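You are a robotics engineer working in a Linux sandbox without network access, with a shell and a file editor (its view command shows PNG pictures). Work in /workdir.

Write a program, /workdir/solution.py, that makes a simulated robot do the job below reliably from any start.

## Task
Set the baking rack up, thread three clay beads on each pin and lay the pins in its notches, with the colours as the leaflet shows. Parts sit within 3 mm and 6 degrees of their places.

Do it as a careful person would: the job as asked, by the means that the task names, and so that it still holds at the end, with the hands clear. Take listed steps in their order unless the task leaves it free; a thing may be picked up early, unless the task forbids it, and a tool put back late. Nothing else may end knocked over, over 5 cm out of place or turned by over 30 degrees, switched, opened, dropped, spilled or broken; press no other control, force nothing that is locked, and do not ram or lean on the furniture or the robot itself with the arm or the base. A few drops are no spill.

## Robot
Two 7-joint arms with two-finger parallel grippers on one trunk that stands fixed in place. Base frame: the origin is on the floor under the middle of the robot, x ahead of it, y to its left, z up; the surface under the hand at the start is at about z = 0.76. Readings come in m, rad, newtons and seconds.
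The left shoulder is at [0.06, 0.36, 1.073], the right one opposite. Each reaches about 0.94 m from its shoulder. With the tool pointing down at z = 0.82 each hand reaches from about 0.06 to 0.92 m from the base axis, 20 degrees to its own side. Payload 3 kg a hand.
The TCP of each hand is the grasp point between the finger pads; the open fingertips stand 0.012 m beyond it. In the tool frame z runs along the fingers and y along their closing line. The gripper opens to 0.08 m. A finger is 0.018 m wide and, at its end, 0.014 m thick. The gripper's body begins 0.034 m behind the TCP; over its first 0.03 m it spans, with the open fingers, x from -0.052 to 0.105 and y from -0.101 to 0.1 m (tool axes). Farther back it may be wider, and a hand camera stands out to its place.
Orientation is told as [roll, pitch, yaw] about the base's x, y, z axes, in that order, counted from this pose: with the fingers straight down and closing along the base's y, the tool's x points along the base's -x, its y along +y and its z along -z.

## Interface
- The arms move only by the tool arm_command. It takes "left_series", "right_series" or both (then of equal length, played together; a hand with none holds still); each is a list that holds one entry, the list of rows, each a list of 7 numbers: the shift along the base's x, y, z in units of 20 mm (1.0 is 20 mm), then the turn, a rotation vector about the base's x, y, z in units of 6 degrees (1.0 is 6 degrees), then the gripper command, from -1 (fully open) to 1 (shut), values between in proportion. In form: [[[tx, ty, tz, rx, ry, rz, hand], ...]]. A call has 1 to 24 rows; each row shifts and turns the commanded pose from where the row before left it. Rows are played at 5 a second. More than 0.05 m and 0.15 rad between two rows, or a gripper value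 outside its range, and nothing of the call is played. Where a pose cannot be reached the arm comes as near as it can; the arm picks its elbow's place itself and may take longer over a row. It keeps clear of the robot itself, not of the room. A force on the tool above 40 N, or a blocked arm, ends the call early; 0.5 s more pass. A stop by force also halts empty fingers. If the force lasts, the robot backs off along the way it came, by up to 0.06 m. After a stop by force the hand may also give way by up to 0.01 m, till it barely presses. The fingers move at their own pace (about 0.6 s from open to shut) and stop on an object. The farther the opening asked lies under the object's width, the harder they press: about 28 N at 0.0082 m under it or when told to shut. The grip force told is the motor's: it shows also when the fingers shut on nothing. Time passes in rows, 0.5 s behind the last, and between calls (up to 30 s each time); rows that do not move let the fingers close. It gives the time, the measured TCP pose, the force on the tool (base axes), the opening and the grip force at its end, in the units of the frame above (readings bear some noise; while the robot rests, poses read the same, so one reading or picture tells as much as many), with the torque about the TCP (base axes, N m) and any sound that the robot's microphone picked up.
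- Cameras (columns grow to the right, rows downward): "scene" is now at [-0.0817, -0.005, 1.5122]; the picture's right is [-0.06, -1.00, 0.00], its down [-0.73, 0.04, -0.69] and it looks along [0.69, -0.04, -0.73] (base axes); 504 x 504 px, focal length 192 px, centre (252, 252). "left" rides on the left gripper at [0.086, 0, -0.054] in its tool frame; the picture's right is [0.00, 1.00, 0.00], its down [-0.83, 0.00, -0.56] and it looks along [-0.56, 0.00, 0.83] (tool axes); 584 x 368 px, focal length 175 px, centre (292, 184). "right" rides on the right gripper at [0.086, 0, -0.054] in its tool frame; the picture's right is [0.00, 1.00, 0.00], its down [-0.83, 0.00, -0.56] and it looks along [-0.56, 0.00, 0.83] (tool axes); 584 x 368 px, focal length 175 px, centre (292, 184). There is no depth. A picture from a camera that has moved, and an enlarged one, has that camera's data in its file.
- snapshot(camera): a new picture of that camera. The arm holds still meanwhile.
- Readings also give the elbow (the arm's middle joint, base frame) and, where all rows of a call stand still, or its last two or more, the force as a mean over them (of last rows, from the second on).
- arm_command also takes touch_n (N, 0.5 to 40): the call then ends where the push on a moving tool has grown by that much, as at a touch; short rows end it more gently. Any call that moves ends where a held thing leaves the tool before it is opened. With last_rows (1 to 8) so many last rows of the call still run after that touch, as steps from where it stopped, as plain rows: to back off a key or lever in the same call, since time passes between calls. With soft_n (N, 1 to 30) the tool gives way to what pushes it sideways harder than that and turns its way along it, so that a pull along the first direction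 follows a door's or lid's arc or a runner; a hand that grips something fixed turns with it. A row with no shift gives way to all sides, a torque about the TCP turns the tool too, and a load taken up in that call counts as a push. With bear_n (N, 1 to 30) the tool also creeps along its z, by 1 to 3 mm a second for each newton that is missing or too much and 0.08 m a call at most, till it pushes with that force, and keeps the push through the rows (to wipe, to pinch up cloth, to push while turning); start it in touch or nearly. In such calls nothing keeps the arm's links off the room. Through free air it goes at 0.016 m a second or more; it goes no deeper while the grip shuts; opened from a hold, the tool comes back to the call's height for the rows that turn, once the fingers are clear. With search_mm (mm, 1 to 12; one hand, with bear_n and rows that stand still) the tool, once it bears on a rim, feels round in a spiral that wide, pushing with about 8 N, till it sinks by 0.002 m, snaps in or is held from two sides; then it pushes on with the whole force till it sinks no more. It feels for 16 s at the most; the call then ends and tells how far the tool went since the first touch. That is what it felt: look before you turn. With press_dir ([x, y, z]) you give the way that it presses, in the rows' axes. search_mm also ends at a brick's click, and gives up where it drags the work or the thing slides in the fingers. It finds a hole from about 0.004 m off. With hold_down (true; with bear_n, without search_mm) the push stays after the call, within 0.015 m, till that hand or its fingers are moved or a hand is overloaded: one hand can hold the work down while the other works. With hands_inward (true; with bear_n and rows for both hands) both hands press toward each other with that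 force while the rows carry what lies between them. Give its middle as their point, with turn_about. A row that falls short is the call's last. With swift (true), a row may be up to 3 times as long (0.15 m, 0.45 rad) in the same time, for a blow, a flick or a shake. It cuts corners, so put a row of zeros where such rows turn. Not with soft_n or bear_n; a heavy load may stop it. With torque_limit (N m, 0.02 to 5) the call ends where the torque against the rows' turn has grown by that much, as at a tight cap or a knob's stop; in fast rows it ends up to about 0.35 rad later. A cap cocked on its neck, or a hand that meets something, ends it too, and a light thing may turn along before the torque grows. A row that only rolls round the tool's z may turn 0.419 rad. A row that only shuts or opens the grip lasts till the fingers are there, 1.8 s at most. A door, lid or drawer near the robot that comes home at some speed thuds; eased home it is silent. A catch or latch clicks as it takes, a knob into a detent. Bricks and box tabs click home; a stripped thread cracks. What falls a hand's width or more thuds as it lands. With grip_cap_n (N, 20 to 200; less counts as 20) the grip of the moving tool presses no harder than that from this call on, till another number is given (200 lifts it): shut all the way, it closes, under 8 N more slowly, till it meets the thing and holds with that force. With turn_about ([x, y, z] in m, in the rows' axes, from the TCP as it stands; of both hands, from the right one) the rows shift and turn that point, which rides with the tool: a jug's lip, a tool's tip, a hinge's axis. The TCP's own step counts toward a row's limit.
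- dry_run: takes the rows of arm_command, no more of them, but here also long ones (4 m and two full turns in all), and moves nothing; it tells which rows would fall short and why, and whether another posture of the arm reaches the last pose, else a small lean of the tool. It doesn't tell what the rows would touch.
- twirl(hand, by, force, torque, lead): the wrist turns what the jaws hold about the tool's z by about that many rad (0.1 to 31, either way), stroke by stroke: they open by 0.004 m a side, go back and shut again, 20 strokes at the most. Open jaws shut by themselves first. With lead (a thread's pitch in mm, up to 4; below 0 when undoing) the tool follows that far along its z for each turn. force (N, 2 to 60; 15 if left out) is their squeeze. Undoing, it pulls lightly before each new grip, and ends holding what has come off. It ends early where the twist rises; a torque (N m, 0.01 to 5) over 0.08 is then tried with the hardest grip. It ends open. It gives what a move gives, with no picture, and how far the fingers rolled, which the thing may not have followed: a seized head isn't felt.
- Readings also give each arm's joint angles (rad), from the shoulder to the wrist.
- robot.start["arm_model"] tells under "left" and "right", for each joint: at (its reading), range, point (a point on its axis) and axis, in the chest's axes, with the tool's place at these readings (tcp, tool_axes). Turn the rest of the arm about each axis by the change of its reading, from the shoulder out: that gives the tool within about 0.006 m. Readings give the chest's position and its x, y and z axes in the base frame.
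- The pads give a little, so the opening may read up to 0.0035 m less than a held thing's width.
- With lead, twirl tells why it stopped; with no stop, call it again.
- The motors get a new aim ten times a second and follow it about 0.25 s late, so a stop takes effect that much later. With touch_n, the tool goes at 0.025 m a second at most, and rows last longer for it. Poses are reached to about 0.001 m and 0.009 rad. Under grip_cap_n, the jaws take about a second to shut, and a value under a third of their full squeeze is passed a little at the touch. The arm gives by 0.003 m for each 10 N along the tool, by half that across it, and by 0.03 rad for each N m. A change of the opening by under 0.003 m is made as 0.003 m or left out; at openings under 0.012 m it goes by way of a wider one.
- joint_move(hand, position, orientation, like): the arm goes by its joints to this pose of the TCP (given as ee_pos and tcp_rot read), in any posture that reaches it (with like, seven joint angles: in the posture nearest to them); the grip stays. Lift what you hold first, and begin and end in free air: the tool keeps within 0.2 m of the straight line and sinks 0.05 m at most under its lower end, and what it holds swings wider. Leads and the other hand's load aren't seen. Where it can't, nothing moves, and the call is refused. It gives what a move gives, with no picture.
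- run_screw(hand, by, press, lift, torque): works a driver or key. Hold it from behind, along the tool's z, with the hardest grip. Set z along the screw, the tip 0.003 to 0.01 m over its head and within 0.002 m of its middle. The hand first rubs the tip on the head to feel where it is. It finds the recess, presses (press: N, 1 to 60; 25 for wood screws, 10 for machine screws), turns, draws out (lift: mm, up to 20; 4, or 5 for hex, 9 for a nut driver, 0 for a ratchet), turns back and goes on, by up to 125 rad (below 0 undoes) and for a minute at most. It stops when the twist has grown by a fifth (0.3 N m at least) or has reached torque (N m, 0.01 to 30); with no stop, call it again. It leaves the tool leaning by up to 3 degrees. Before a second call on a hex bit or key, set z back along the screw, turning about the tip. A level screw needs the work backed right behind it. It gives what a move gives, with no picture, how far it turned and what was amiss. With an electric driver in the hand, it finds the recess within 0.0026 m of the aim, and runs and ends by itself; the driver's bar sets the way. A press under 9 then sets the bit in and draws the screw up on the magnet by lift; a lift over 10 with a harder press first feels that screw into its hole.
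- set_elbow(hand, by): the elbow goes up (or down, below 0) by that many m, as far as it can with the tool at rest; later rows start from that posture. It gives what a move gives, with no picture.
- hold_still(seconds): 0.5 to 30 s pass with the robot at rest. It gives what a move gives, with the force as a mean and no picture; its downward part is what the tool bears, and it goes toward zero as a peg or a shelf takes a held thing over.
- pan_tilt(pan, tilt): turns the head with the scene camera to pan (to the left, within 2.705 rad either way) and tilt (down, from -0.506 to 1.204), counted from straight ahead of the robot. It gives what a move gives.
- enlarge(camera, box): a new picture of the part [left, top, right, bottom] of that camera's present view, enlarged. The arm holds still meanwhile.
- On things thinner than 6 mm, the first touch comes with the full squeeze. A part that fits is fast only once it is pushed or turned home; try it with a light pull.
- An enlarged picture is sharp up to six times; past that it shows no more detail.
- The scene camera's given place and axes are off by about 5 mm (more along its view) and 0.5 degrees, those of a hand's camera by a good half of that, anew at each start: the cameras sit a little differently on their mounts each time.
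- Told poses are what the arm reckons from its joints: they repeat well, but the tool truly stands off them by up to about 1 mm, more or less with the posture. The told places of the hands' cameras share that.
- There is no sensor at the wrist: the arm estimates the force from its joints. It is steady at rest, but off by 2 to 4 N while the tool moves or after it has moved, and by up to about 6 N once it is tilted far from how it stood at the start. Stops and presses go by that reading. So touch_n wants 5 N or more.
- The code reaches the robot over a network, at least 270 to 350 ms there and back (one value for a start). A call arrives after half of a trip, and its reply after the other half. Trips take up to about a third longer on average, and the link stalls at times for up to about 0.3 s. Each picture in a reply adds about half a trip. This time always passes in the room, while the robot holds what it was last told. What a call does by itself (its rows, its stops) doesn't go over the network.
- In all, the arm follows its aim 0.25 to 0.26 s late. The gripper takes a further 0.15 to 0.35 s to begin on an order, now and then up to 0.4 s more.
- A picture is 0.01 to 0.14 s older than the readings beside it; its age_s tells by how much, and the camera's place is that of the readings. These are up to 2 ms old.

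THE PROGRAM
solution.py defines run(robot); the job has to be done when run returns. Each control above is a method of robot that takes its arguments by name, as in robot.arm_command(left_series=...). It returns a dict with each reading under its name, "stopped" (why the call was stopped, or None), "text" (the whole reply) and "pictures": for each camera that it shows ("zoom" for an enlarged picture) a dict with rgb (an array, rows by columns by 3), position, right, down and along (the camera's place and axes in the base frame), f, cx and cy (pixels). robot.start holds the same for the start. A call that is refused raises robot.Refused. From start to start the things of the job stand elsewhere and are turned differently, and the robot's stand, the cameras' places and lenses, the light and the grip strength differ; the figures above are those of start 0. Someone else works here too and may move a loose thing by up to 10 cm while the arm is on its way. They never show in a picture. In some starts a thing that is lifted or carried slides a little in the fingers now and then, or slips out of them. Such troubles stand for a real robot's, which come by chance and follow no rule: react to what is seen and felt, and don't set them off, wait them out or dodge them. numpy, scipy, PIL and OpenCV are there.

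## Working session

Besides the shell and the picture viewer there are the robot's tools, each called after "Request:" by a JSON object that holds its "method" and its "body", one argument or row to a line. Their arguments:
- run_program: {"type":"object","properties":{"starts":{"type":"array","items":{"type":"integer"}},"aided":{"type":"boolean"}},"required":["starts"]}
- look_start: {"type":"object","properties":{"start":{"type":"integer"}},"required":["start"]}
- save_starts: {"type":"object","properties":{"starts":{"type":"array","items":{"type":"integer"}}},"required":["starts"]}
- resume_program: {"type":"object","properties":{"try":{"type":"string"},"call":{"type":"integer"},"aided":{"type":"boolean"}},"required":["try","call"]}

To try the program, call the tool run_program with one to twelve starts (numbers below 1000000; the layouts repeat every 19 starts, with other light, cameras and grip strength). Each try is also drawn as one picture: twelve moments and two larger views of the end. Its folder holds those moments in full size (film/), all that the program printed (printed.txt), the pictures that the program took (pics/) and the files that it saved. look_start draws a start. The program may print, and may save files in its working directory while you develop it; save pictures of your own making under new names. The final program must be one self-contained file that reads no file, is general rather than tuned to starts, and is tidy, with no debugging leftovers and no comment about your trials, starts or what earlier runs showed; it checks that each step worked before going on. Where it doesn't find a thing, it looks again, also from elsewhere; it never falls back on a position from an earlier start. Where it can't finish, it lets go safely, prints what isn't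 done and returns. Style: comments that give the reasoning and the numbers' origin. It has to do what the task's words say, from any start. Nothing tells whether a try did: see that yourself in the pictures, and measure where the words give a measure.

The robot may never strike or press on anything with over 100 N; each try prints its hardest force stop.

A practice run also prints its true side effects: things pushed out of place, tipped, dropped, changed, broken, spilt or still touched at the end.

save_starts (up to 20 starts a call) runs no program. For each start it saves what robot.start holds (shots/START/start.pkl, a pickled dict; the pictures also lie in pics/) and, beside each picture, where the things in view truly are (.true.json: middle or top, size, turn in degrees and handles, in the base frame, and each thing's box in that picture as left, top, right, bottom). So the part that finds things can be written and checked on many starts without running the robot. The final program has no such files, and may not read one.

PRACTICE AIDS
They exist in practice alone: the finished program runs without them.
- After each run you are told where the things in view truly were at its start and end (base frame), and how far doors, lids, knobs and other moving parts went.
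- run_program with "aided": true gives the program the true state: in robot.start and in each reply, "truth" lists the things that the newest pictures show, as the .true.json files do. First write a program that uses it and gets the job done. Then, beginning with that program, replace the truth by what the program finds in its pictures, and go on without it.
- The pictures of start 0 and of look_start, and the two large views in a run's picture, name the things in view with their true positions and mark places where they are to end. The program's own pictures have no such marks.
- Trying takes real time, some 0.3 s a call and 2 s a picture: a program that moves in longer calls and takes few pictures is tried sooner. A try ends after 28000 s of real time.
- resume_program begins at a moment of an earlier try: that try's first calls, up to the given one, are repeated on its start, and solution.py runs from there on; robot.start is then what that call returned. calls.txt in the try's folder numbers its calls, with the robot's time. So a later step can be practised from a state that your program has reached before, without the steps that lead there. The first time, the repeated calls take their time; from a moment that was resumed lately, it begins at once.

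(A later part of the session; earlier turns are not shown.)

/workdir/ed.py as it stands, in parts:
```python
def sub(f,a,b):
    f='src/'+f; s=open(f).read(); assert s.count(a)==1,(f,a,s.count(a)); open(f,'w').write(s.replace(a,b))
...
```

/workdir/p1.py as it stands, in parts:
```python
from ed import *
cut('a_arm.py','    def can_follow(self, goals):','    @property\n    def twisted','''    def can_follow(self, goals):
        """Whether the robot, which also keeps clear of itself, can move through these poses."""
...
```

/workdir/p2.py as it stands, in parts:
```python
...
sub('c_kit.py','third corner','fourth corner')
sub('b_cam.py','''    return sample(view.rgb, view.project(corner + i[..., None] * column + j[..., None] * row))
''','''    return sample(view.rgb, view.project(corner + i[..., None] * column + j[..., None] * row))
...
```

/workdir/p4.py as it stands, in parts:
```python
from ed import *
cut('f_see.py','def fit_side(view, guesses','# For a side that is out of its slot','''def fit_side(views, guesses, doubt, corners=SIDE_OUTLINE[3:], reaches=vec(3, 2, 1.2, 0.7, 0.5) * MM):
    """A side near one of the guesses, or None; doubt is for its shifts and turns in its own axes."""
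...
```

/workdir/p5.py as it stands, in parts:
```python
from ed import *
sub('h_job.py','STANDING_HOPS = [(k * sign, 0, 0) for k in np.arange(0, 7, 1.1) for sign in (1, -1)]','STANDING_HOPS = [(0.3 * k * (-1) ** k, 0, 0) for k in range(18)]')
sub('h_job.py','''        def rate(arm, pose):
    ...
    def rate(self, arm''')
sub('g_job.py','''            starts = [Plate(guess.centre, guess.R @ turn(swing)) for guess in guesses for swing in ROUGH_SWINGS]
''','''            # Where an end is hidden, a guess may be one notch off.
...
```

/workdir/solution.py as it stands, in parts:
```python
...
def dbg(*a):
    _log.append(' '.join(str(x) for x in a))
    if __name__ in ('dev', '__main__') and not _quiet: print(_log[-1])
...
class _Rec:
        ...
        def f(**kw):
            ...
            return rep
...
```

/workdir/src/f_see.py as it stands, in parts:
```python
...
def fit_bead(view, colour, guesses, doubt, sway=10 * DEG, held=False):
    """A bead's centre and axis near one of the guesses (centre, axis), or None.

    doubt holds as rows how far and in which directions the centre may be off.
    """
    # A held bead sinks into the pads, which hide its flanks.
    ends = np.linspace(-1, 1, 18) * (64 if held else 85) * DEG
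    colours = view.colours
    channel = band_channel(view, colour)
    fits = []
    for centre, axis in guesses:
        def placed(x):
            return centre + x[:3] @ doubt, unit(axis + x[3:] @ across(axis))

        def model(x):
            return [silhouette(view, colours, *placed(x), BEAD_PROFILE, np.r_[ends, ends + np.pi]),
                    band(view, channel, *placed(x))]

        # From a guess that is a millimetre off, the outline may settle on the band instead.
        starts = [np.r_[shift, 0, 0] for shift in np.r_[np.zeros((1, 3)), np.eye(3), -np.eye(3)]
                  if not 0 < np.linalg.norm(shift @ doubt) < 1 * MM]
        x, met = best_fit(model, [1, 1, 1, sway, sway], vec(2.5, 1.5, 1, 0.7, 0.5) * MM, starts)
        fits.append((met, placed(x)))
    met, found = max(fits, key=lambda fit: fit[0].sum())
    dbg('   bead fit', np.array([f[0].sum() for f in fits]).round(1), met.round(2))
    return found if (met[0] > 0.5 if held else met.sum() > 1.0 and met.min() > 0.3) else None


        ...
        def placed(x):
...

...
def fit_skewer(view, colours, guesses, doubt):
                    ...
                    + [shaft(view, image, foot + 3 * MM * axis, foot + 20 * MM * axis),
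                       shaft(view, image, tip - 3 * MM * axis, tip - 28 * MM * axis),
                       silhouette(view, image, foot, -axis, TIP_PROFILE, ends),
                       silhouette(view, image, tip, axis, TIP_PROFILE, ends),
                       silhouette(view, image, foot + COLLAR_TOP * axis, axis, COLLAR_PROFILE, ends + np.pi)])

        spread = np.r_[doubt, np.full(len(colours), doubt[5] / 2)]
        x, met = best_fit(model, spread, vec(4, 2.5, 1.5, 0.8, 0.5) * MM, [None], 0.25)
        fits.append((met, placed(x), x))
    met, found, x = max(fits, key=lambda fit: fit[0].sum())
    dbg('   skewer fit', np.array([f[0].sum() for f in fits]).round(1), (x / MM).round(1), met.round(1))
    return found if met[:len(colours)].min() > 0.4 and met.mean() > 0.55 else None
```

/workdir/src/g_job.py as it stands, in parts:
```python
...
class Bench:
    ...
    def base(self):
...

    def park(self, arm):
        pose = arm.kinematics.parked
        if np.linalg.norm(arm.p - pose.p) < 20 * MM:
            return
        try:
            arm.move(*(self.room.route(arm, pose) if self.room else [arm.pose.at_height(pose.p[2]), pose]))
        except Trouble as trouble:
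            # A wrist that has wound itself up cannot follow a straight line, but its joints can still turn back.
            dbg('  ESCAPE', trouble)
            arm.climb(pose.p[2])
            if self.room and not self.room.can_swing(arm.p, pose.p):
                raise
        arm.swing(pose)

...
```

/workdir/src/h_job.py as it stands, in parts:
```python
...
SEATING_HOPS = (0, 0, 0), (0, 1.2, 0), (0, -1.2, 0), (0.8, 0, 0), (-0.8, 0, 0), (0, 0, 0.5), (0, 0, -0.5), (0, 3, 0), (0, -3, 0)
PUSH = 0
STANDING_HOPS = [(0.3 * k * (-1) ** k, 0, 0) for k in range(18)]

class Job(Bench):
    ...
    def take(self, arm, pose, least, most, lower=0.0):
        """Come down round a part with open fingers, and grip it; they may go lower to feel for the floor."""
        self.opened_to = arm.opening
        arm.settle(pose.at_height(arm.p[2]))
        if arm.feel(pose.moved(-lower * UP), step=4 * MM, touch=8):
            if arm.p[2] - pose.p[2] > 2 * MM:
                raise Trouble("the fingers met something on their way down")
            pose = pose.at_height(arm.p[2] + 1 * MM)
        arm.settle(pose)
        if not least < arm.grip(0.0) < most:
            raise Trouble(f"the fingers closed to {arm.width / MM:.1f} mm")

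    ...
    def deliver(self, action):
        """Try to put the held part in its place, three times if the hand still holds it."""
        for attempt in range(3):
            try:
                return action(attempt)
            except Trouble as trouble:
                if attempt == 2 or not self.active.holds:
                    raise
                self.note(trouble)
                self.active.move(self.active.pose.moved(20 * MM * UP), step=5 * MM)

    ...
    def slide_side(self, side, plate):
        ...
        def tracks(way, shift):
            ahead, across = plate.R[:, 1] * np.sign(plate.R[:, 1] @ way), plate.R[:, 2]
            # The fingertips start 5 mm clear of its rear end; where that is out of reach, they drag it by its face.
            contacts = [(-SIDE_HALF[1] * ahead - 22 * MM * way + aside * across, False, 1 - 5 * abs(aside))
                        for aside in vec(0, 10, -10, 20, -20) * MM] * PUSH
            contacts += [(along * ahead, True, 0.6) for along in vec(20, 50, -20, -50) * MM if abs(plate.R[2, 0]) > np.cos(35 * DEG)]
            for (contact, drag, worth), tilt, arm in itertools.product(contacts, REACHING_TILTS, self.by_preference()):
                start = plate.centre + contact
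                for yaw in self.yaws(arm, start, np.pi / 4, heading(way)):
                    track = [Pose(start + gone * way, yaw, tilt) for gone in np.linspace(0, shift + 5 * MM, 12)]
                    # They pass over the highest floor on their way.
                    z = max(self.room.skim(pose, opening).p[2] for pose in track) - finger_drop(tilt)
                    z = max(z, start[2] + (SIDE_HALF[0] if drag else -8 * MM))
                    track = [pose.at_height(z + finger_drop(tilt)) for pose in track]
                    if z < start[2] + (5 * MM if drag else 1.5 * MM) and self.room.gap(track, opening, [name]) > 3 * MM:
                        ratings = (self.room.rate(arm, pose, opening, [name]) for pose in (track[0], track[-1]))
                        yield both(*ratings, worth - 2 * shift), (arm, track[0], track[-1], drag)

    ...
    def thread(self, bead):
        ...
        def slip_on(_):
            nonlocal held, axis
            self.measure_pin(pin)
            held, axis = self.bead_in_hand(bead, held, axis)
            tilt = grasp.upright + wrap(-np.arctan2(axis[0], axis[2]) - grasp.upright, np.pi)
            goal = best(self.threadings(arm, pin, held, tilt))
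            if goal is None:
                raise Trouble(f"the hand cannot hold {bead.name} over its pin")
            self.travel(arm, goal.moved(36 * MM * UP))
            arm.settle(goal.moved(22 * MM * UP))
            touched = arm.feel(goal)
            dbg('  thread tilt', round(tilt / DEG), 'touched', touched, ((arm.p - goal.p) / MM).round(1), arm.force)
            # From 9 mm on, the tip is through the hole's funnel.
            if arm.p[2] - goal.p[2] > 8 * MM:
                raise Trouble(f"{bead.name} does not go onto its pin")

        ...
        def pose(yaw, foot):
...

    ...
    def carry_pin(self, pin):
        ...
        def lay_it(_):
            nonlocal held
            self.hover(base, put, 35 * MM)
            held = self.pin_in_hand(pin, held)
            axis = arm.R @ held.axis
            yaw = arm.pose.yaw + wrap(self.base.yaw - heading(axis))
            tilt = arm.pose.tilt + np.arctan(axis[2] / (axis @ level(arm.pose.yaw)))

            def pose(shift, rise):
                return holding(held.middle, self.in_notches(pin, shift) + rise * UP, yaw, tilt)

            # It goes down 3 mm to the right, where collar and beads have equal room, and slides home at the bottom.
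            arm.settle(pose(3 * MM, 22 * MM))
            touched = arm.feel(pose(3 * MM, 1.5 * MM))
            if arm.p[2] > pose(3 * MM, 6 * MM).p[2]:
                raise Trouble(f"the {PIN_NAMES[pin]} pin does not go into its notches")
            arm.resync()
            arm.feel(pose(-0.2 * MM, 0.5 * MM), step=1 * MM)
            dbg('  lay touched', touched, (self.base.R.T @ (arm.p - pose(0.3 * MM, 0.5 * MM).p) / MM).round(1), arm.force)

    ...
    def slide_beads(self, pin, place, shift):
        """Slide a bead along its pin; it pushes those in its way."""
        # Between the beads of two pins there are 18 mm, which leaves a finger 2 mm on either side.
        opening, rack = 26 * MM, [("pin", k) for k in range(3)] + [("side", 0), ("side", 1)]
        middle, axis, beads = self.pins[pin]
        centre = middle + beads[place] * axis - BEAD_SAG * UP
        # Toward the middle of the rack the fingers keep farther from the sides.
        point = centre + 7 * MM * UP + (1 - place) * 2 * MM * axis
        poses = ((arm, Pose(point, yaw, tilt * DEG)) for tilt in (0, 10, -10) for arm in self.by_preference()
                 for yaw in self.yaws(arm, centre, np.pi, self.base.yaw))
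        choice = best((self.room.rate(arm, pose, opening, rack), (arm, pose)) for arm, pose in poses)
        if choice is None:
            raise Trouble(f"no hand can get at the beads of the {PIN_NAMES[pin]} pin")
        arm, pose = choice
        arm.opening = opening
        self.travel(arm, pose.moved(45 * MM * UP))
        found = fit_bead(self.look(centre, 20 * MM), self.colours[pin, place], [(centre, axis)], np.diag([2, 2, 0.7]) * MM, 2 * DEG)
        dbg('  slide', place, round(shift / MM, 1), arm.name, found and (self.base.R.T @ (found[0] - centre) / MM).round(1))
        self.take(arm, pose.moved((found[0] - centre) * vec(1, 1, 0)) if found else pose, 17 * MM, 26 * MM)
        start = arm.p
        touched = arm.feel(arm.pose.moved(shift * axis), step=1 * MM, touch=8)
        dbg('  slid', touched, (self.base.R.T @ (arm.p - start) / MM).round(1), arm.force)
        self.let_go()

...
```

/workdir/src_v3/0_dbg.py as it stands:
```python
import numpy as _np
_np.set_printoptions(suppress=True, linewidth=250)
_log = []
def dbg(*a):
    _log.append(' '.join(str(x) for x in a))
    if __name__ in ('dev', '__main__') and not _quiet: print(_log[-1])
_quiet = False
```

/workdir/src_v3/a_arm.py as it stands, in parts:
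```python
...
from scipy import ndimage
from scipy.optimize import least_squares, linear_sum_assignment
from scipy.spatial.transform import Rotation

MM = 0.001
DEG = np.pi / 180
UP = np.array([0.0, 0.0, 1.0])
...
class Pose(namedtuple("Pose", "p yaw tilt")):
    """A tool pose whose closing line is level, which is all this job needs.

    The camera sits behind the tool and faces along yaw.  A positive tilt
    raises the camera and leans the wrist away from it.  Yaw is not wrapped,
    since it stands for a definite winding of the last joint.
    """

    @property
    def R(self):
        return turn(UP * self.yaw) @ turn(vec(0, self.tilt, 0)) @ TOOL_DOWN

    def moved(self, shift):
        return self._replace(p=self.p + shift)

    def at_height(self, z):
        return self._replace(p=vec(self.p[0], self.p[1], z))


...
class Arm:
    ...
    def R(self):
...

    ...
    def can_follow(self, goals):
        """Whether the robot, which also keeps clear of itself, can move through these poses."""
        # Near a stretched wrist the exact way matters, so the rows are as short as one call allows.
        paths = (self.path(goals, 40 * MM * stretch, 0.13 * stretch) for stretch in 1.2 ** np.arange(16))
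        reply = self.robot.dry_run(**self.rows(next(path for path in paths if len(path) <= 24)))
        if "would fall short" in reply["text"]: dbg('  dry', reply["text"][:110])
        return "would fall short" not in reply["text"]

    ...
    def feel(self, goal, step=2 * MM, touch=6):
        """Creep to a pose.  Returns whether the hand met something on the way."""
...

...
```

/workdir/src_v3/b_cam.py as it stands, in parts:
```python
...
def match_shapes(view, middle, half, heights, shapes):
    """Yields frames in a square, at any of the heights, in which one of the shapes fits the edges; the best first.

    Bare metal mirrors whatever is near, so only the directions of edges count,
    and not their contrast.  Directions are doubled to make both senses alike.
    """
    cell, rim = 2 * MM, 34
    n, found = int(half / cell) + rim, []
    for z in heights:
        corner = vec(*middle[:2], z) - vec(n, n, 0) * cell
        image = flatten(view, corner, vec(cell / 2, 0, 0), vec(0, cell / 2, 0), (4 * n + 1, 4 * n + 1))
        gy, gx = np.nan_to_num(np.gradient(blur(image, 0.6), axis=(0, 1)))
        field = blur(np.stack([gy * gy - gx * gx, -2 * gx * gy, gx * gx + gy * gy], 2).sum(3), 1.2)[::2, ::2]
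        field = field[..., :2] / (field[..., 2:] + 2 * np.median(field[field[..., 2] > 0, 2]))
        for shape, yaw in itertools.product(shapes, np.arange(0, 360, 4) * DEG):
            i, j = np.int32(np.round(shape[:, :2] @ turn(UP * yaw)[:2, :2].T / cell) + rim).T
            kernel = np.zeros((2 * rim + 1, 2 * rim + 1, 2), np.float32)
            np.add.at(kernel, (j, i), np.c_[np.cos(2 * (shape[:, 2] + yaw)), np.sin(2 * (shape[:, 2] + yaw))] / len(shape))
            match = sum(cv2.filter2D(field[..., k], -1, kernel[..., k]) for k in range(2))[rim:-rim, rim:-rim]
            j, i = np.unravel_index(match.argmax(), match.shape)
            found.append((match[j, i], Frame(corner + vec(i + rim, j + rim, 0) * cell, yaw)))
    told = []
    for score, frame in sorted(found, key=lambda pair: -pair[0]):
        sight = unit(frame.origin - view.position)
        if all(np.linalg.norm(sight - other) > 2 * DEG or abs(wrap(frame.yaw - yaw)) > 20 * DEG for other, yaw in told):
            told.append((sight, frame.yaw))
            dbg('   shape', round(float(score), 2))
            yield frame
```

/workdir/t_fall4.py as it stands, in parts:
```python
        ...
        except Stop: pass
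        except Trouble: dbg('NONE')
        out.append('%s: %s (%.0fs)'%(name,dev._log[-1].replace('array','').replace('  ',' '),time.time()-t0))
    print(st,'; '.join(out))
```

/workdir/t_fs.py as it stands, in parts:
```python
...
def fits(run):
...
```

```bash
cd /workdir; cp -r src src_v4; cat ed.py; python3 - <<'E'
from ed import *
sub('h_job.py','PUSH = 0\n','')
sub('h_job.py','* MM] * PUSH','* MM]')
sub('h_job.py','''        if arm.feel(pose.moved(-lower * UP), step=4 * MM, touch=8):''','''        if lower and not arm.feel(pose.moved(6 * MM * UP), step=4 * MM, touch=8):
            touched = arm.feel(pose.moved(-lower * UP), touch=8)
        else:
            touched = lower or arm.feel(pose, step=4 * MM, touch=8)
        if touched:''') if False else None
sub('h_job.py','''        if arm.feel(pose.moved(-lower * UP), step=4 * MM, touch=8):''','''        # A stop comes a quarter of a second late, so the floor is met at half the speed.
        if arm.feel(pose.moved(-lower * UP), step=(2 if lower else 4) * MM, touch=8):''')
sub('h_job.py','''            touched = arm.feel(goal)
            dbg('  thread tilt', round(tilt / DEG), 'touched', touched,''','''            arm.feel(goal)
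            dbg('  thread tilt', round(tilt / DEG),''')
sub('h_job.py','''            touched = arm.feel(pose(3 * MM, 1.5 * MM))''','''            arm.feel(pose(3 * MM, 1.5 * MM))''')
sub('h_job.py',"dbg('  lay touched', touched, ","dbg('  lay', ")
sub('h_job.py','''        start = arm.p
        touched = arm.feel(arm.pose.moved(shift * axis), step=1 * MM, touch=8)
        dbg('  slid', touched, (self.base.R.T @ (arm.p - start) / MM).round(1), arm.force)
''','''        arm.feel(arm.pose.moved(shift * axis), step=1 * MM, touch=8)
        dbg('  slid', (self.base.R.T @ (arm.p - pose.p) / MM).round(1), arm.force)
''')
sub('a_arm.py','from scipy.optimize import least_squares, linear_sum_assignment\n','')
sub('a_arm.py','''        if "would fall short" in reply["text"]: dbg('  dry', reply["text"][:110])\n''','')
sub('g_job.py','except Trouble as trouble:\n            # A wrist','except Trouble:\n            # A wrist')
sub('g_job.py',"dbg('  ESCAPE', trouble)","dbg('  ESCAPE')")
sub('b_cam.py',"for score, frame in sorted(found","for _, frame in sorted(found")
sub('b_cam.py',"            dbg('   shape', round(float(score), 2))\n","")
sub('f_see.py',"""        fits.append((met, placed(x), x))
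    met, found, x = max(fits, key=lambda fit: fit[0].sum())
    dbg('   skewer fit', np.array([f[0].sum() for f in fits]).round(1), (x / MM).round(1), met.round(1))""","""        fits.append((met, placed(x)))
    met, found = max(fits, key=lambda fit: fit[0].sum())
    dbg('   skewer fit', np.array([f[0].sum() for f in fits]).round(1), met.round(1))""")
E
cat > final.py <<'E'
"""Build the clean solution.py from src/ and lint it."""
import ast,glob,sys,builtins,re
text=open('src/head.txt').read()+''.join(open(f).read() for f in sorted(glob.glob('src/[a-h]_*.py')))
lines=text.split('\n'); drop=set()
for n in ast.walk(ast.parse(text)):
    if isinstance(n,ast.Expr) and isinstance(n.value,ast.Call) and getattr(n.value.func,'id','')=='dbg':
        assert lines[n.lineno-1].lstrip().startswith('dbg('),lines[n.lineno-1]
        drop|=set(range(n.lineno-1,n.end_lineno))
text='\n'.join(l for i,l in enumerate(lines) if i not in drop)
assert 'dbg' not in text and 'truth' not in text
tree=ast.parse(text)
loads=[n.id for n in ast.walk(tree) if isinstance(n,ast.Name) and isinstance(n.ctx,ast.Load)]
attrs=[n.attr for n in ast.walk(tree) if isinstance(n,ast.Attribute) and isinstance(n.ctx,ast.Load)]
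defined=set(dir(builtins))
for n in ast.walk(tree):
    if isinstance(n,ast.Name) and not isinstance(n.ctx,ast.Load): defined.add(n.id)
    if isinstance(n,(ast.FunctionDef,ast.ClassDef)):
        defined.add(n.name)
        if n.name not in loads+attrs+['run','__init__']: print('unused def',n.name,n.lineno)
    if isinstance(n,ast.arg): defined.add(n.arg)
    if isinstance(n,ast.ExceptHandler) and n.name: defined.add(n.name)
    if isinstance(n,ast.alias):
        defined.add(n.asname or n.name)
        if (n.asname or n.name) not in loads: print('unused import',n.name)
    if isinstance(n,ast.Attribute) and isinstance(n.ctx,ast.Store) and n.attr not in attrs: print('unused attr',n.attr,n.lineno)
    if isinstance(n,ast.FunctionDef):
        own=[m.id for m in ast.walk(n) if isinstance(m,ast.Name) and isinstance(m.ctx,ast.Load)]
        for m in ast.walk(n):
            if isinstance(m,ast.Name) and isinstance(m.ctx,ast.Store) and m.id not in own+['_'] and not any(isinstance(k,ast.Nonlocal) and m.id in k.names for k in ast.walk(n)): print('unused local',m.id,m.lineno)
            if isinstance(m,ast.arg) and m.arg not in own+['_','self']: print('unused arg',m.arg,m.lineno)
            if isinstance(m,ast.ExceptHandler) and m.name and m.name not in own: print('unused exc',m.lineno)
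for n in tree.body:
    if isinstance(n,ast.Assign):
        for m in ast.walk(n.targets[0]):
            if isinstance(m,ast.Name) and m.id not in loads: print('unused global',m.id)
for x in set(loads)-defined: print('undefined',x)
print(len(text.split('\n')),'lines; over 120:',sum(len(l)>120 for l in text.split('\n')),'max',max(map(len,text.split('\n'))))
open(sys.argv[1] if len(sys.argv)>1 else 'solution.py','w').write(text)
E
cat > src/head.txt <<'E'
"""Sets up a bead baking rack, threads three beads on each pin and lays the pins in the rack.

The head camera finds the board that the kit lies on.  All finer places come
from the hand cameras, by fitting the edges of models of the parts, and the
colours come from the leaflet.  The work goes in the order of the task:

1. the two sides go from their holder into the slots of the base,
2. the beads are slipped over the pins, which stand in their block,
3. each pin is taken by its tip, turned level and laid in its notches.

Every step looks first and is repeated until it sees its work done, so a part
that has been moved or has slipped is found again wherever it lies.
"""

E
python3 final.py v/clean.py
```

```text
def sub(f,a,b):
    f='src/'+f; s=open(f).read(); assert s.count(a)==1,(f,a,s.count(a)); open(f,'w').write(s.replace(a,b))
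def cut(f,a,b,new):
    f='src/'+f; s=open(f).read(); i=s.index(a); j=s.index(b,i) if b else len(s); open(f,'w').write(s[:i]+new+s[j:])
unused def force 200
2335 lines; over 120: 26 max 139
```

```bash
cd /workdir; python3 - <<'E'
from ed import *
sub('a_arm.py','''    @property
    def force(self):
        return np.array(self.readings[self.name + "_wrist_force"])

''','')
s=open('src/h_job.py').read().replace('arm.force','force(arm)'); open('src/h_job.py','w').write(s)
open('src/0_dbg.py','a').write('def force(arm): return _np.array(arm.readings[arm.name + "_wrist_force"])\n')
E
python3 final.py v/clean.py; ./mk.sh; python3 -c "import ast;ast.parse(open('solution.py').read())"
```

```text
2331 lines; over 120: 26 max 139
```

Request:
{"method": "run_program", "body": {
  "starts": [94,95,96,97,98,99,100,101,102,103,104,105],
  "aided": true
}}

```text
start 94: the program ran to its end; ended at 1041 s after 581 calls; force stops 0; side effects: none; picture: runs/034_start94/film.png
truly, at the start (base frame, m): notched rack side middle [0.813, 0.127, 0.797], turned -135.0 degrees; notched rack side middle [0.785, 0.099, 0.797], turned -135.0 degrees; bead pin middle [0.686, 0.092, 0.835], turned -135.0 degrees; clay bead middle [0.477, -0.005, 0.779], turned 117.0 degrees; clay bead middle [0.506, 0.027, 0.779], turned -8.0 degrees; clay bead middle [0.407, -0.01, 0.77], turned 32.0 degrees; bead pin middle [0.732, 0.046, 0.835], turned -135.0 degrees; clay bead middle [0.422, -0.336, 0.77], turned -60.0 degrees; clay bead middle [0.462, -0.188, 0.779], turned 42.0 degrees; clay bead middle [0.528, -0.029, 0.779], turned -148.0 degrees; bead pin middle [0.778, 0.0, 0.835], turned -135.0 degrees; clay bead middle [0.588, 0.078, 0.779], turned 79.0 degrees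; clay bead middle [0.418, -0.213, 0.779], turned -52.0 degrees; clay bead middle [0.596, -0.163, 0.779], turned -150.0 degrees; bead board middle [0.622, -0.042, 0.775], turned -135.0 degrees; baking rack base middle [0.651, -0.071, 0.776], turned -135.0 degrees
truly, at the end (base frame, m): notched rack side middle [0.677, -0.044, 0.797], turned -135.0 degrees; notched rack side middle [0.623, -0.098, 0.797], turned -135.0 degrees; bead pin middle [0.622, -0.044, 0.81], turned -45.0 degrees; clay bead middle [0.693, -0.085, 0.809], turned 134.0 degrees; clay bead middle [0.679, -0.099, 0.809], turned -46.0 degrees; clay bead middle [0.663, -0.115, 0.809], turned 134.0 degrees; bead pin middle [0.65, -0.072, 0.81], turned 134.0 degrees; clay bead middle [0.664, -0.057, 0.809], turned 134.0 degrees; clay bead middle [0.65, -0.071, 0.809], turned -45.0 degrees; clay bead middle [0.636, -0.086, 0.809], turned 135.0 degrees; bead pin middle [0.678, -0.1, 0.81], turned 134.0 degrees; clay bead middle [0.637, -0.028, 0.809], turned -64.0 degrees; clay bead middle [0.623, -0.043, 0.809], turned -32.0 degrees; clay bead middle [0.608, -0.057, 0.809], turned 134.0 degrees; kitchen scale tare button middle [0.445, -0.876, 0.929], slid to -0.0 (shut 0.0, open 0.002)
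truly, parts that move: kitchen scale tare button slides from 0 (shut) to 2 (open) mm: -0 at the start, -0 to -0 on the way, -0 at the end
The rack is set up and all three pins lie in it.

start 95: the program ran to its end; ended at 1038 s after 616 calls; force stops 0; side effects: none; picture: runs/034_start95/film.png
truly, at the start (base frame, m): notched rack side middle [0.813, 0.198, 0.797], turned -135.0 degrees; notched rack side middle [0.785, 0.17, 0.797], turned -135.0 degrees; bead pin middle [0.686, 0.163, 0.835], turned -135.0 degrees; clay bead middle [0.407, -0.013, 0.779], turned -52.0 degrees; clay bead middle [0.459, 0.106, 0.77], turned -134.0 degrees; clay bead middle [0.573, 0.172, 0.779], turned -41.0 degrees; bead pin middle [0.732, 0.117, 0.835], turned -135.0 degrees; clay bead middle [0.513, -0.226, 0.779], turned 22.0 degrees; clay bead middle [0.39, -0.24, 0.77], turned -62.0 degrees; clay bead middle [0.43, -0.072, 0.779], turned -17.0 degrees; bead pin middle [0.778, 0.071, 0.835], turned -135.0 degrees; clay bead middle [0.51, 0.148, 0.77], turned -9.0 degrees; clay bead middle [0.598, -0.094, 0.779], turned 1.0 degrees; clay bead middle [0.527, -0.169, 0.779], turned 157.0 degrees; bead board middle [0.622, 0.028, 0.775], turned -135.0 degrees; baking rack base middle [0.651, 0.0, 0.776], turned -135.0 degrees
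truly, at the end (base frame, m): notched rack side middle [0.678, 0.028, 0.797], turned -135.0 degrees; notched rack side middle [0.623, -0.027, 0.797], turned -135.0 degrees; bead pin middle [0.622, 0.028, 0.809], turned 135.0 degrees; clay bead middle [0.693, -0.014, 0.809], turned -44.0 degrees; clay bead middle [0.679, -0.028, 0.809], turned 136.0 degrees; clay bead middle [0.665, -0.042, 0.809], turned -44.0 degrees; bead pin middle [0.65, 0.001, 0.809], turned 135.0 degrees; clay bead middle [0.665, 0.015, 0.809], turned -45.0 degrees; clay bead middle [0.651, 0.001, 0.809], turned 135.0 degrees; clay bead middle [0.637, -0.013, 0.809], turned -45.0 degrees; bead pin middle [0.679, -0.028, 0.809], turned 136.0 degrees; clay bead middle [0.637, 0.043, 0.809], turned 135.0 degrees; clay bead middle [0.622, 0.029, 0.809], turned -45.0 degrees; clay bead middle [0.609, 0.014, 0.809], turned 135.0 degrees; kitchen scale tare button middle [0.445, -0.805, 0.929], slid to -0.0 (shut 0.0, open 0.002)
truly, parts that move: kitchen scale tare button slides from 0 (shut) to 2 (open) mm: -0 at the start, -0 to -0 on the way, -0 at the end
The rack is set up and all three pins lie in it.

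start 96: the program ran to its end; ended at 1152 s after 628 calls; force stops 0; side effects: none; picture: runs/034_start96/film.png
truly, at the start (base frame, m): notched rack side middle [0.635, 0.265, 0.797], turned -90.0 degrees; notched rack side middle [0.635, 0.225, 0.797], turned -90.0 degrees; bead pin middle [0.57, 0.15, 0.835], turned -90.0 degrees; clay bead middle [0.448, -0.086, 0.77], turned 68.0 degrees; clay bead middle [0.583, -0.247, 0.779], turned -13.0 degrees; clay bead middle [0.553, -0.056, 0.779], turned 36.0 degrees; bead pin middle [0.635, 0.15, 0.835], turned -90.0 degrees; clay bead middle [0.506, 0.018, 0.779], turned -9.0 degrees; clay bead middle [0.509, -0.236, 0.779], turned 46.0 degrees; clay bead middle [0.508, -0.068, 0.779], turned -38.0 degrees; bead pin middle [0.7, 0.15, 0.835], turned -90.0 degrees; clay bead middle [0.776, -0.299, 0.77], turned -49.0 degrees; clay bead middle [0.631, -0.224, 0.779], turned -76.0 degrees; clay bead middle [0.635, -0.113, 0.779], turned 73.0 degrees; bead board middle [0.62, 0.01, 0.775], turned -90.0 degrees; baking rack base middle [0.66, 0.01, 0.776], turned -90.0 degrees
truly, at the end (base frame, m): notched rack side middle [0.66, 0.049, 0.797], turned -90.0 degrees; notched rack side middle [0.66, -0.028, 0.797], turned -90.0 degrees; bead pin middle [0.62, 0.01, 0.809], turned 180.0 degrees; clay bead middle [0.701, 0.03, 0.809], turned 180.0 degrees; clay bead middle [0.701, 0.009, 0.809], turned 180.0 degrees; clay bead middle [0.701, -0.011, 0.809], turned 180.0 degrees; bead pin middle [0.661, 0.009, 0.809], turned 0.0 degrees; clay bead middle [0.661, 0.03, 0.809], turned -180.0 degrees; clay bead middle [0.661, 0.01, 0.809], turned -180.0 degrees; clay bead middle [0.661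, -0.01, 0.809], turned 180.0 degrees; bead pin middle [0.701, 0.009, 0.809], turned 180.0 degrees; clay bead middle [0.62, 0.03, 0.809], turned 180.0 degrees; clay bead middle [0.62, 0.01, 0.809], turned 180.0 degrees; clay bead middle [0.62, -0.01, 0.809], turned 180.0 degrees
Trying again: the right hand's fingers are empty.
The rack is set up and all three pins lie in it.

start 97: the program ran to its end; ended at 1083 s after 604 calls; force stops 0; side effects: none; picture: runs/034_start97/film.png
truly, at the start (base frame, m): notched rack side middle [0.485, 0.615, 0.797], turned -90.0 degrees; notched rack side middle [0.485, 0.575, 0.797], turned -90.0 degrees; bead pin middle [0.42, 0.5, 0.835], turned -90.0 degrees; clay bead middle [0.362, 0.432, 0.779], turned 54.0 degrees; clay bead middle [0.422, 0.273, 0.779], turned 84.0 degrees; clay bead middle [0.306, 0.272, 0.77], turned 167.0 degrees; bead pin middle [0.485, 0.5, 0.835], turned -90.0 degrees; clay bead middle [0.361, 0.309, 0.779], turned 23.0 degrees; clay bead middle [0.5, 0.114, 0.779], turned -38.0 degrees; clay bead middle [0.59, 0.07, 0.779], turned 62.0 degrees; bead pin middle [0.55, 0.5, 0.835], turned -90.0 degrees; clay bead middle [0.544, 0.461, 0.779], turned 144.0 degrees; clay bead middle [0.445, 0.098, 0.779], turned -109.0 degrees; clay bead middle [0.497, 0.065, 0.779], turned 75.0 degrees; bead board middle [0.47, 0.36, 0.775], turned -90.0 degrees; baking rack base middle [0.51, 0.36, 0.776], turned -90.0 degrees
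truly, at the end (base frame, m): notched rack side middle [0.51, 0.398, 0.797], turned -90.0 degrees; notched rack side middle [0.51, 0.321, 0.797], turned -90.0 degrees; bead pin middle [0.47, 0.359, 0.809], turned 0.0 degrees; clay bead middle [0.551, 0.379, 0.809], turned 0.0 degrees; clay bead middle [0.551, 0.359, 0.809], turned 178.0 degrees; clay bead middle [0.55, 0.339, 0.809], turned 180.0 degrees; bead pin middle [0.511, 0.359, 0.809], turned 180.0 degrees; clay bead middle [0.511, 0.38, 0.809], turned -1.0 degrees; clay bead middle [0.51, 0.36, 0.809], turned 180.0 degrees; clay bead middle [0.51, 0.34, 0.809], turned 0.0 degrees; bead pin middle [0.551, 0.359, 0.809], turned 0.0 degrees; clay bead middle [0.469, 0.38, 0.809], turned -180.0 degrees; clay bead middle [0.47, 0.36, 0.809], turned 0.0 degrees; clay bead middle [0.47, 0.34, 0.809], turned 0.0 degrees
Trying again: bead 1 of the middle pin is no longer as it was.
The rack is set up and all three pins lie in it.

start 98: the program ran to its end; ended at 1454 s after 768 calls; force stops 0; side effects: none; picture: runs/034_start98/film.png
truly, at the start (base frame, m): notched rack side middle [0.884, 0.198, 0.797], turned -135.0 degrees; notched rack side middle [0.856, 0.17, 0.797], turned -135.0 degrees; bead pin middle [0.757, 0.163, 0.835], turned -135.0 degrees; clay bead middle [0.797, 0.171, 0.779], turned 51.0 degrees; clay bead middle [0.622, 0.05, 0.779], turned 28.0 degrees; bead pin middle [0.803, 0.117, 0.835], turned -135.0 degrees; clay bead middle [0.487, -0.237, 0.77], turned -97.0 degrees; clay bead middle [0.405, -0.013, 0.77], turned 55.0 degrees; clay bead middle [0.535, -0.073, 0.779], turned -9.0 degrees; bead pin middle [0.849, 0.071, 0.835], turned -135.0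 degrees; clay bead middle [0.71, 0.129, 0.779], turned 24.0 degrees; clay bead middle [0.518, 0.101, 0.77], turned -168.0 degrees; clay bead middle [0.541, 0.036, 0.779], turned -5.0 degrees; baking rack base middle [0.721, 0.0, 0.776], turned -135.0 degrees; bead board middle [0.693, 0.028, 0.775], turned -135.0 degrees; bead rack leaflet middle [0.867, -0.204, 0.893], turned -132.0 degrees
truly, at the end (base frame, m): notched rack side middle [0.749, 0.027, 0.797], turned -135.0 degrees; notched rack side middle [0.694, -0.027, 0.797], turned -135.0 degrees; bead pin middle [0.693, 0.028, 0.809], turned 135.0 degrees; clay bead middle [0.764, -0.014, 0.809], turned -45.0 degrees; clay bead middle [0.749, -0.029, 0.809], turned -45.0 degrees; clay bead middle [0.735, -0.043, 0.809], turned -45.0 degrees; bead pin middle [0.722, 0.0, 0.809], turned 135.0 degrees; clay bead middle [0.736, 0.014, 0.809], turned 135.0 degrees; clay bead middle [0.722, 0.0, 0.809], turned 135.0 degrees; clay bead middle [0.708, -0.015, 0.809], turned 135.0 degrees; bead pin middle [0.749, -0.029, 0.809], turned 135.0 degrees; clay bead middle [0.707, 0.043, 0.809], turned -45.0 degrees; clay bead middle [0.693, 0.028, 0.809], turned -45.0 degrees; clay bead middle [0.679, 0.014, 0.809], turned 135.0 degrees
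Trying again: the left hand does not reach its pose.
Trying again: the left hand has no clear route.
Trying again: the left hand has no clear route.
Trying again: the left hand does not reach its pose.
Trying again: the left hand has no clear route.
Trying again: the near pin is not to be seen in the block.
The rack is set up and all three pins lie in it.

start 99: the program ran to its end; ended at 996 s after 556 calls; force stops 0; side effects: none; picture: runs/034_start99/film.png
truly, at the start (base frame, m): notched rack side middle [0.813, 0.127, 0.797], turned -135.0 degrees; notched rack side middle [0.785, 0.099, 0.797], turned -135.0 degrees; bead pin middle [0.686, 0.092, 0.835], turned -135.0 degrees; clay bead middle [0.528, -0.102, 0.779], turned 32.0 degrees; clay bead middle [0.558, -0.216, 0.779], turned -156.0 degrees; clay bead middle [0.481, -0.093, 0.779], turned 120.0 degrees; bead pin middle [0.732, 0.046, 0.835], turned -135.0 degrees; clay bead middle [0.455, -0.286, 0.779], turned 163.0 degrees; clay bead middle [0.451, -0.03, 0.779], turned 86.0 degrees; clay bead middle [0.479, -0.231, 0.779], turned 133.0 degrees; bead pin middle [0.778, 0.0, 0.835], turned -135.0 degrees; clay bead middle [0.339, -0.146, 0.779], turned 12.0 degrees; clay bead middle [0.504, -0.307, 0.779], turned 167.0 degrees; clay bead middle [0.472, 0.054, 0.77], turned -146.0 degrees; bead board middle [0.622, -0.042, 0.775], turned -135.0 degrees; baking rack base middle [0.651, -0.071, 0.776], turned -135.0 degrees
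truly, at the end (base frame, m): notched rack side middle [0.678, -0.043, 0.797], turned -135.0 degrees; notched rack side middle [0.623, -0.098, 0.797], turned -135.0 degrees; bead pin middle [0.622, -0.042, 0.809], turned 135.0 degrees; clay bead middle [0.693, -0.084, 0.809], turned 135.0 degrees; clay bead middle [0.678, -0.099, 0.809], turned 134.0 degrees; clay bead middle [0.664, -0.113, 0.809], turned -45.0 degrees; bead pin middle [0.65, -0.07, 0.809], turned 135.0 degrees; clay bead middle [0.665, -0.056, 0.809], turned -45.0 degrees; clay bead middle [0.65, -0.07, 0.809], turned -45.0 degrees; clay bead middle [0.636, -0.085, 0.809], turned 126.0 degrees; bead pin middle [0.679, -0.099, 0.809], turned -45.0 degrees; clay bead middle [0.637, -0.027, 0.809], turned -45.0 degrees; clay bead middle [0.622, -0.041, 0.809], turned 135.0 degrees; clay bead middle [0.608, -0.055, 0.809], turned -45.0 degrees; kitchen scale tare button middle [0.445, -0.876, 0.929], slid to -0.0 (shut 0.0, open 0.002)
truly, parts that move: kitchen scale tare button slides from 0 (shut) to 2 (open) mm: -0 at the start, -0 to -0 on the way, -0 at the end
The rack is set up and all three pins lie in it.

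start 100: the program ran to its end; ended at 1148 s after 603 calls; force stops 0; side effects: none; picture: runs/034_start100/film.png
truly, at the start (base frame, m): notched rack side middle [0.435, 0.665, 0.797], turned -90.0 degrees; notched rack side middle [0.435, 0.625, 0.797], turned -90.0 degrees; bead pin middle [0.37, 0.55, 0.835], turned -90.0 degrees; clay bead middle [0.494, 0.177, 0.779], turned -9.0 degrees; clay bead middle [0.315, 0.407, 0.779], turned 110.0 degrees; clay bead middle [0.461, 0.593, 0.779], turned -153.0 degrees; bead pin middle [0.435, 0.55, 0.835], turned -90.0 degrees; clay bead middle [0.275, 0.074, 0.77], turned 76.0 degrees; clay bead middle [0.612, 0.16, 0.77], turned 151.0 degrees; clay bead middle [0.354, 0.224, 0.779], turned 23.0 degrees; bead pin middle [0.5, 0.55, 0.835], turned -90.0 degrees; clay bead middle [0.284, 0.449, 0.779], turned 171.0 degrees; clay bead middle [0.503, 0.118, 0.779], turned -32.0 degrees; clay bead middle [0.297, 0.189, 0.779], turned -101.0 degrees; baking rack base middle [0.46, 0.41, 0.776], turned -90.0 degrees; bead board middle [0.42, 0.41, 0.775], turned -90.0 degrees
truly, at the end (base frame, m): notched rack side middle [0.46, 0.448, 0.797], turned -90.0 degrees; notched rack side middle [0.46, 0.371, 0.797], turned 90.0 degrees; bead pin middle [0.42, 0.409, 0.809], turned 0.0 degrees; clay bead middle [0.5, 0.431, 0.809], turned 0.0 degrees; clay bead middle [0.5, 0.411, 0.809], turned 170.0 degrees; clay bead middle [0.5, 0.391, 0.809], turned -180.0 degrees; bead pin middle [0.46, 0.41, 0.809], turned 0.0 degrees; clay bead middle [0.46, 0.43, 0.809], turned 180.0 degrees; clay bead middle [0.46, 0.41, 0.809], turned 180.0 degrees; clay bead middle [0.46, 0.39, 0.809],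 turned 0.0 degrees; bead pin middle [0.5, 0.409, 0.809], turned 0.0 degrees; clay bead middle [0.42, 0.43, 0.809], turned 180.0 degrees; clay bead middle [0.42, 0.41, 0.809], turned 0.0 degrees; clay bead middle [0.42, 0.39, 0.809], turned 0.0 degrees
The rack is set up and all three pins lie in it.

start 101: the program ran to its end; ended at 3316 s after 1687 calls; force stops 0; side effects: none; picture: runs/034_start101/film.png
truly, at the start (base frame, m): notched rack side middle [0.635, 0.265, 0.797], turned -90.0 degrees; notched rack side middle [0.635, 0.225, 0.797], turned -90.0 degrees; bead pin middle [0.57, 0.15, 0.835], turned -90.0 degrees; clay bead middle [0.476, 0.161, 0.779], turned 31.0 degrees; clay bead middle [0.574, -0.258, 0.779], turned 33.0 degrees; clay bead middle [0.672, -0.231, 0.779], turned 146.0 degrees; bead pin middle [0.635, 0.15, 0.835], turned -90.0 degrees; clay bead middle [0.596, -0.168, 0.779], turned 29.0 degrees; clay bead middle [0.785, -0.236, 0.77], turned 87.0 degrees; clay bead middle [0.57, -0.112, 0.779], turned -110.0 degrees; bead pin middle [0.7, 0.15, 0.835], turned -90.0 degrees; clay bead middle [0.508, -0.014, 0.779], turned -55.0 degrees; clay bead middle [0.691, -0.326, 0.77], turned -26.0 degrees; clay bead middle [0.484, -0.084, 0.779], turned -111.0 degrees; baking rack base middle [0.66, 0.01, 0.776], turned -90.0 degrees; bead board middle [0.62, 0.01, 0.775], turned -90.0 degrees
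truly, at the end (base frame, m): notched rack side middle [0.66, 0.048, 0.797], turned -90.0 degrees; notched rack side middle [0.66, -0.029, 0.797], turned -90.0 degrees; bead pin middle [0.57, 0.15, 0.835], turned -90.0 degrees; clay bead middle [0.698, 0.148, 0.813], turned -36.0 degrees; clay bead middle [0.696, 0.146, 0.853], turned -138.0 degrees; bead pin middle [0.635, 0.15, 0.835], turned -90.0 degrees; clay bead middle [0.596, -0.168, 0.779], turned 29.0 degrees; clay bead middle [0.785, -0.236, 0.77], turned 87.0 degrees; clay bead middle [0.57, -0.112, 0.779], turned -110.0 degrees; bead pin middle [0.697, 0.147, 0.835], turned -80.0 degrees; clay bead middle [0.508, -0.014, 0.779], turned -55.0 degrees
truly, parts that move: cat's head turns from -20 (shut) to 20 (open) degrees: -0 at the start, -0 to -0 on the way, -0 at the end
Trying again: bead 2 of the far pin is no longer as it was.
Trying again: bead 3 of the far pin is not to be found.
Trying again: the right hand does not reach its pose.
Trying again: the left hand does not reach its pose.
Trying again: the left hand does not reach its pose.
Trying again: the right hand does not reach its pose.
Trying again: bead 3 of the far pin is not to be found.
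Trying again: bead 3 of the far pin is not to be found.
Trying again: bead 3 of the far pin is not to be found.
Trying again: bead 3 of the far pin is not to be found.
Trying again: bead 3 of the far pin is not to be found.
Trying again: bead 3 of the far pin is not to be found.
Trying again: bead 3 of the far pin is not to be found.
Trying again: bead 3 of the far pin is not to be found.
Giving up: a step keeps failing.
Not done: bead 3 of the far pin is not threaded; bead 1 of the middle pin is not threaded; bead 2 of the middle pin is not threaded; bead 3 of the middle pin is not threaded; bead 1 of the near pin is not threaded; bead 2 of the near pin is not threaded; bead 3 of the near pin is not threaded; the far pin is not laid; the middle pin is not laid; the near pin is not laid.

start 102: the program ran to its end; ended at 1187 s after 616 calls; force stops 0; side effects: none; picture: runs/034_start102/film.png
truly, at the start (base frame, m): notched rack side middle [0.849, 0.092, 0.797], turned -135.0 degrees; notched rack side middle [0.82, 0.064, 0.797], turned -135.0 degrees; bead pin middle [0.721, 0.057, 0.835], turned -135.0 degrees; clay bead middle [0.614, 0.075, 0.779], turned 169.0 degrees; clay bead middle [0.619, 0.01, 0.779], turned 24.0 degrees; clay bead middle [0.382, -0.174, 0.779], turned 41.0 degrees; bead pin middle [0.767, 0.011, 0.835], turned -135.0 degrees; clay bead middle [0.544, 0.005, 0.779], turned -15.0 degrees; clay bead middle [0.508, -0.025, 0.779], turned 35.0 degrees; clay bead middle [0.547, -0.206, 0.779], turned 98.0 degrees; bead pin middle [0.813, -0.035, 0.835], turned -135.0 degrees; clay bead middle [0.518, -0.278, 0.779], turned -59.0 degrees; clay bead middle [0.613, -0.242, 0.779], turned -86.0 degrees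; clay bead middle [0.42, -0.253, 0.779], turned -66.0 degrees; bead rack leaflet middle [0.825, -0.302, 0.893], turned -133.0 degrees; bead board middle [0.658, -0.078, 0.775], turned -135.0 degrees
truly, at the end (base frame, m): notched rack side middle [0.715, -0.08, 0.797], turned -135.0 degrees; notched rack side middle [0.66, -0.134, 0.797], turned -135.0 degrees; bead pin middle [0.659, -0.079, 0.809], turned 134.0 degrees; clay bead middle [0.73, -0.121, 0.809], turned 135.0 degrees; clay bead middle [0.715, -0.135, 0.809], turned -45.0 degrees; clay bead middle [0.701, -0.149, 0.809], turned 135.0 degrees; bead pin middle [0.687, -0.107, 0.809], turned 134.0 degrees; clay bead middle [0.702, -0.093, 0.809], turned 134.0 degrees; clay bead middle [0.687, -0.107, 0.809], turned 134.0 degrees; clay bead middle [0.673, -0.121, 0.809], turned -46.0 degrees; bead pin middle [0.715, -0.135, 0.809], turned 135.0 degrees; clay bead middle [0.674, -0.065, 0.809], turned 134.0 degrees; clay bead middle [0.659, -0.079, 0.809], turned 134.0 degrees; clay bead middle [0.645, -0.093, 0.809], turned 134.0 degrees
The rack is set up and all three pins lie in it.

start 103: the program ran to its end; ended at 922 s after 556 calls; force stops 0; side effects: none; picture: runs/034_start103/film.png
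truly, at the start (base frame, m): notched rack side middle [0.848, 0.163, 0.797], turned -135.0 degrees; notched rack side middle [0.82, 0.135, 0.797], turned -135.0 degrees; bead pin middle [0.721, 0.127, 0.835], turned -135.0 degrees; clay bead middle [0.361, -0.172, 0.77], turned -56.0 degrees; clay bead middle [0.466, -0.027, 0.779], turned -16.0 degrees; clay bead middle [0.57, 0.016, 0.779], turned -90.0 degrees; bead pin middle [0.767, 0.081, 0.835], turned -135.0 degrees; clay bead middle [0.472, -0.231, 0.779], turned -66.0 degrees; clay bead middle [0.601, 0.132, 0.779], turned 136.0 degrees; clay bead middle [0.535, -0.213, 0.779], turned -9.0 degrees; bead pin middle [0.813, 0.035, 0.835], turned -135.0 degrees; clay bead middle [0.53, -0.293, 0.779], turned 2.0 degrees; clay bead middle [0.49, 0.088, 0.77], turned 24.0 degrees; clay bead middle [0.52, -0.149, 0.779], turned 72.0 degrees; baking rack base middle [0.686, -0.035, 0.776], turned -135.0 degrees; bead rack leaflet middle [0.837, -0.218, 0.893], turned -138.0 degrees
truly, at the end (base frame, m): notched rack side middle [0.713, -0.008, 0.797], turned -135.0 degrees; notched rack side middle [0.659, -0.062, 0.797], turned -135.0 degrees; bead pin middle [0.658, -0.007, 0.809], turned 135.0 degrees; clay bead middle [0.729, -0.049, 0.809], turned 135.0 degrees; clay bead middle [0.715, -0.063, 0.809], turned 139.0 degrees; clay bead middle [0.7, -0.077, 0.809], turned 135.0 degrees; bead pin middle [0.686, -0.035, 0.809], turned 135.0 degrees; clay bead middle [0.7, -0.021, 0.809], turned -45.0 degrees; clay bead middle [0.686, -0.035, 0.809], turned 135.0 degrees; clay bead middle [0.672, -0.049, 0.809], turned -45.0 degrees; bead pin middle [0.714, -0.064, 0.809], turned 135.0 degrees; clay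 bead middle [0.672, 0.007, 0.809], turned -45.0 degrees; clay bead middle [0.658, -0.007, 0.809], turned -45.0 degrees; clay bead middle [0.644, -0.021, 0.809], turned -45.0 degrees; kitchen scale tare button middle [0.48, -0.841, 0.929], slid to -0.0 (shut 0.0, open 0.002)
truly, parts that move: kitchen scale tare button slides from 0 (shut) to 2 (open) mm: -0 at the start, -0 to -0 on the way, -0 at the end
The rack is set up and all three pins lie in it.

start 104: the program ran to its end; ended at 934 s after 545 calls; force stops 0; side effects: none; picture: runs/034_start104/film.png
truly, at the start (base frame, m): notched rack side middle [0.585, 0.665, 0.797], turned -90.0 degrees; notched rack side middle [0.585, 0.625, 0.797], turned -90.0 degrees; bead pin middle [0.52, 0.55, 0.835], turned -90.0 degrees; clay bead middle [0.568, 0.096, 0.77], turned 139.0 degrees; clay bead middle [0.407, 0.309, 0.77], turned 12.0 degrees; clay bead middle [0.474, 0.463, 0.779], turned 159.0 degrees; bead pin middle [0.585, 0.55, 0.835], turned -90.0 degrees; clay bead middle [0.655, 0.241, 0.779], turned 10.0 degrees; clay bead middle [0.67, 0.096, 0.77], turned 161.0 degrees; clay bead middle [0.471, 0.132, 0.779], turned -102.0 degrees; bead pin middle [0.65, 0.55, 0.835], turned -90.0 degrees; clay bead middle [0.454, 0.181, 0.779], turned 63.0 degrees; clay bead middle [0.766, 0.144, 0.77], turned 150.0 degrees; clay bead middle [0.408, 0.239, 0.77], turned 119.0 degrees; bead board middle [0.57, 0.41, 0.775], turned -90.0 degrees; baking rack base middle [0.61, 0.41, 0.776], turned -90.0 degrees
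truly, at the end (base frame, m): notched rack side middle [0.61, 0.449, 0.797], turned -90.0 degrees; notched rack side middle [0.61, 0.372, 0.797], turned -90.0 degrees; bead pin middle [0.57, 0.41, 0.809], turned 0.0 degrees; clay bead middle [0.65, 0.429, 0.809], turned 180.0 degrees; clay bead middle [0.65, 0.409, 0.809], turned 180.0 degrees; clay bead middle [0.65, 0.389, 0.809], turned -1.0 degrees; bead pin middle [0.61, 0.41, 0.809], turned 180.0 degrees; clay bead middle [0.61, 0.43, 0.809], turned 0.0 degrees; clay bead middle [0.609, 0.41, 0.809], turned 0.0 degrees; clay bead middle [0.61, 0.39, 0.809], turned 180.0 degrees; bead pin middle [0.65, 0.409, 0.809], turned 0.0 degrees; clay bead middle [0.571, 0.43, 0.809], turned 180.0 degrees; clay bead middle [0.57, 0.41, 0.809], turned 180.0 degrees; clay bead middle [0.57, 0.39, 0.809], turned 180.0 degrees
The rack is set up and all three pins lie in it.

start 105: the program ran to its end; ended at 995 s after 555 calls; force stops 0; side effects: none; picture: runs/034_start105/film.png
truly, at the start (base frame, m): notched rack side middle [0.585, 0.315, 0.797], turned -90.0 degrees; notched rack side middle [0.585, 0.275, 0.797], turned -90.0 degrees; bead pin middle [0.52, 0.2, 0.835], turned -90.0 degrees; clay bead middle [0.449, -0.071, 0.779], turned 25.0 degrees; clay bead middle [0.616, -0.231, 0.779], turned 174.0 degrees; clay bead middle [0.428, 0.142, 0.779], turned -118.0 degrees; bead pin middle [0.585, 0.2, 0.835], turned -90.0 degrees; clay bead middle [0.425, 0.093, 0.779], turned 162.0 degrees; clay bead middle [0.473, -0.017, 0.779], turned -140.0 degrees; clay bead middle [0.45, -0.293, 0.77], turned 64.0 degrees; bead pin middle [0.65, 0.2, 0.835], turned -90.0 degrees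; clay bead middle [0.56, -0.225, 0.779], turned -141.0 degrees; clay bead middle [0.487, 0.115, 0.779], turned 55.0 degrees; clay bead middle [0.733, -0.21, 0.77], turned 90.0 degrees; baking rack base middle [0.61, 0.06, 0.776], turned -90.0 degrees; bead board middle [0.57, 0.06, 0.775], turned -90.0 degrees
truly, at the end (base frame, m): notched rack side middle [0.61, 0.098, 0.797], turned -90.0 degrees; notched rack side middle [0.61, 0.021, 0.797], turned -90.0 degrees; bead pin middle [0.57, 0.06, 0.809], turned 180.0 degrees; clay bead middle [0.65, 0.081, 0.809], turned -180.0 degrees; clay bead middle [0.65, 0.061, 0.809], turned 0.0 degrees; clay bead middle [0.65, 0.041, 0.809], turned 0.0 degrees; bead pin middle [0.61, 0.06, 0.809], turned 180.0 degrees; clay bead middle [0.61, 0.08, 0.809], turned 0.0 degrees; clay bead middle [0.61, 0.06, 0.809], turned 0.0 degrees; clay bead middle [0.61, 0.04, 0.809], turned 179.0 degrees; bead pin middle [0.65, 0.06, 0.809], turned -180.0 degrees; clay bead middle [0.57, 0.081, 0.809], turned 0.0 degrees; clay bead middle [0.57, 0.06, 0.809], turned 0.0 degrees; clay bead middle [0.57, 0.04, 0.809], turned 0.0 degrees
The rack is set up and all three pins lie in it.
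```

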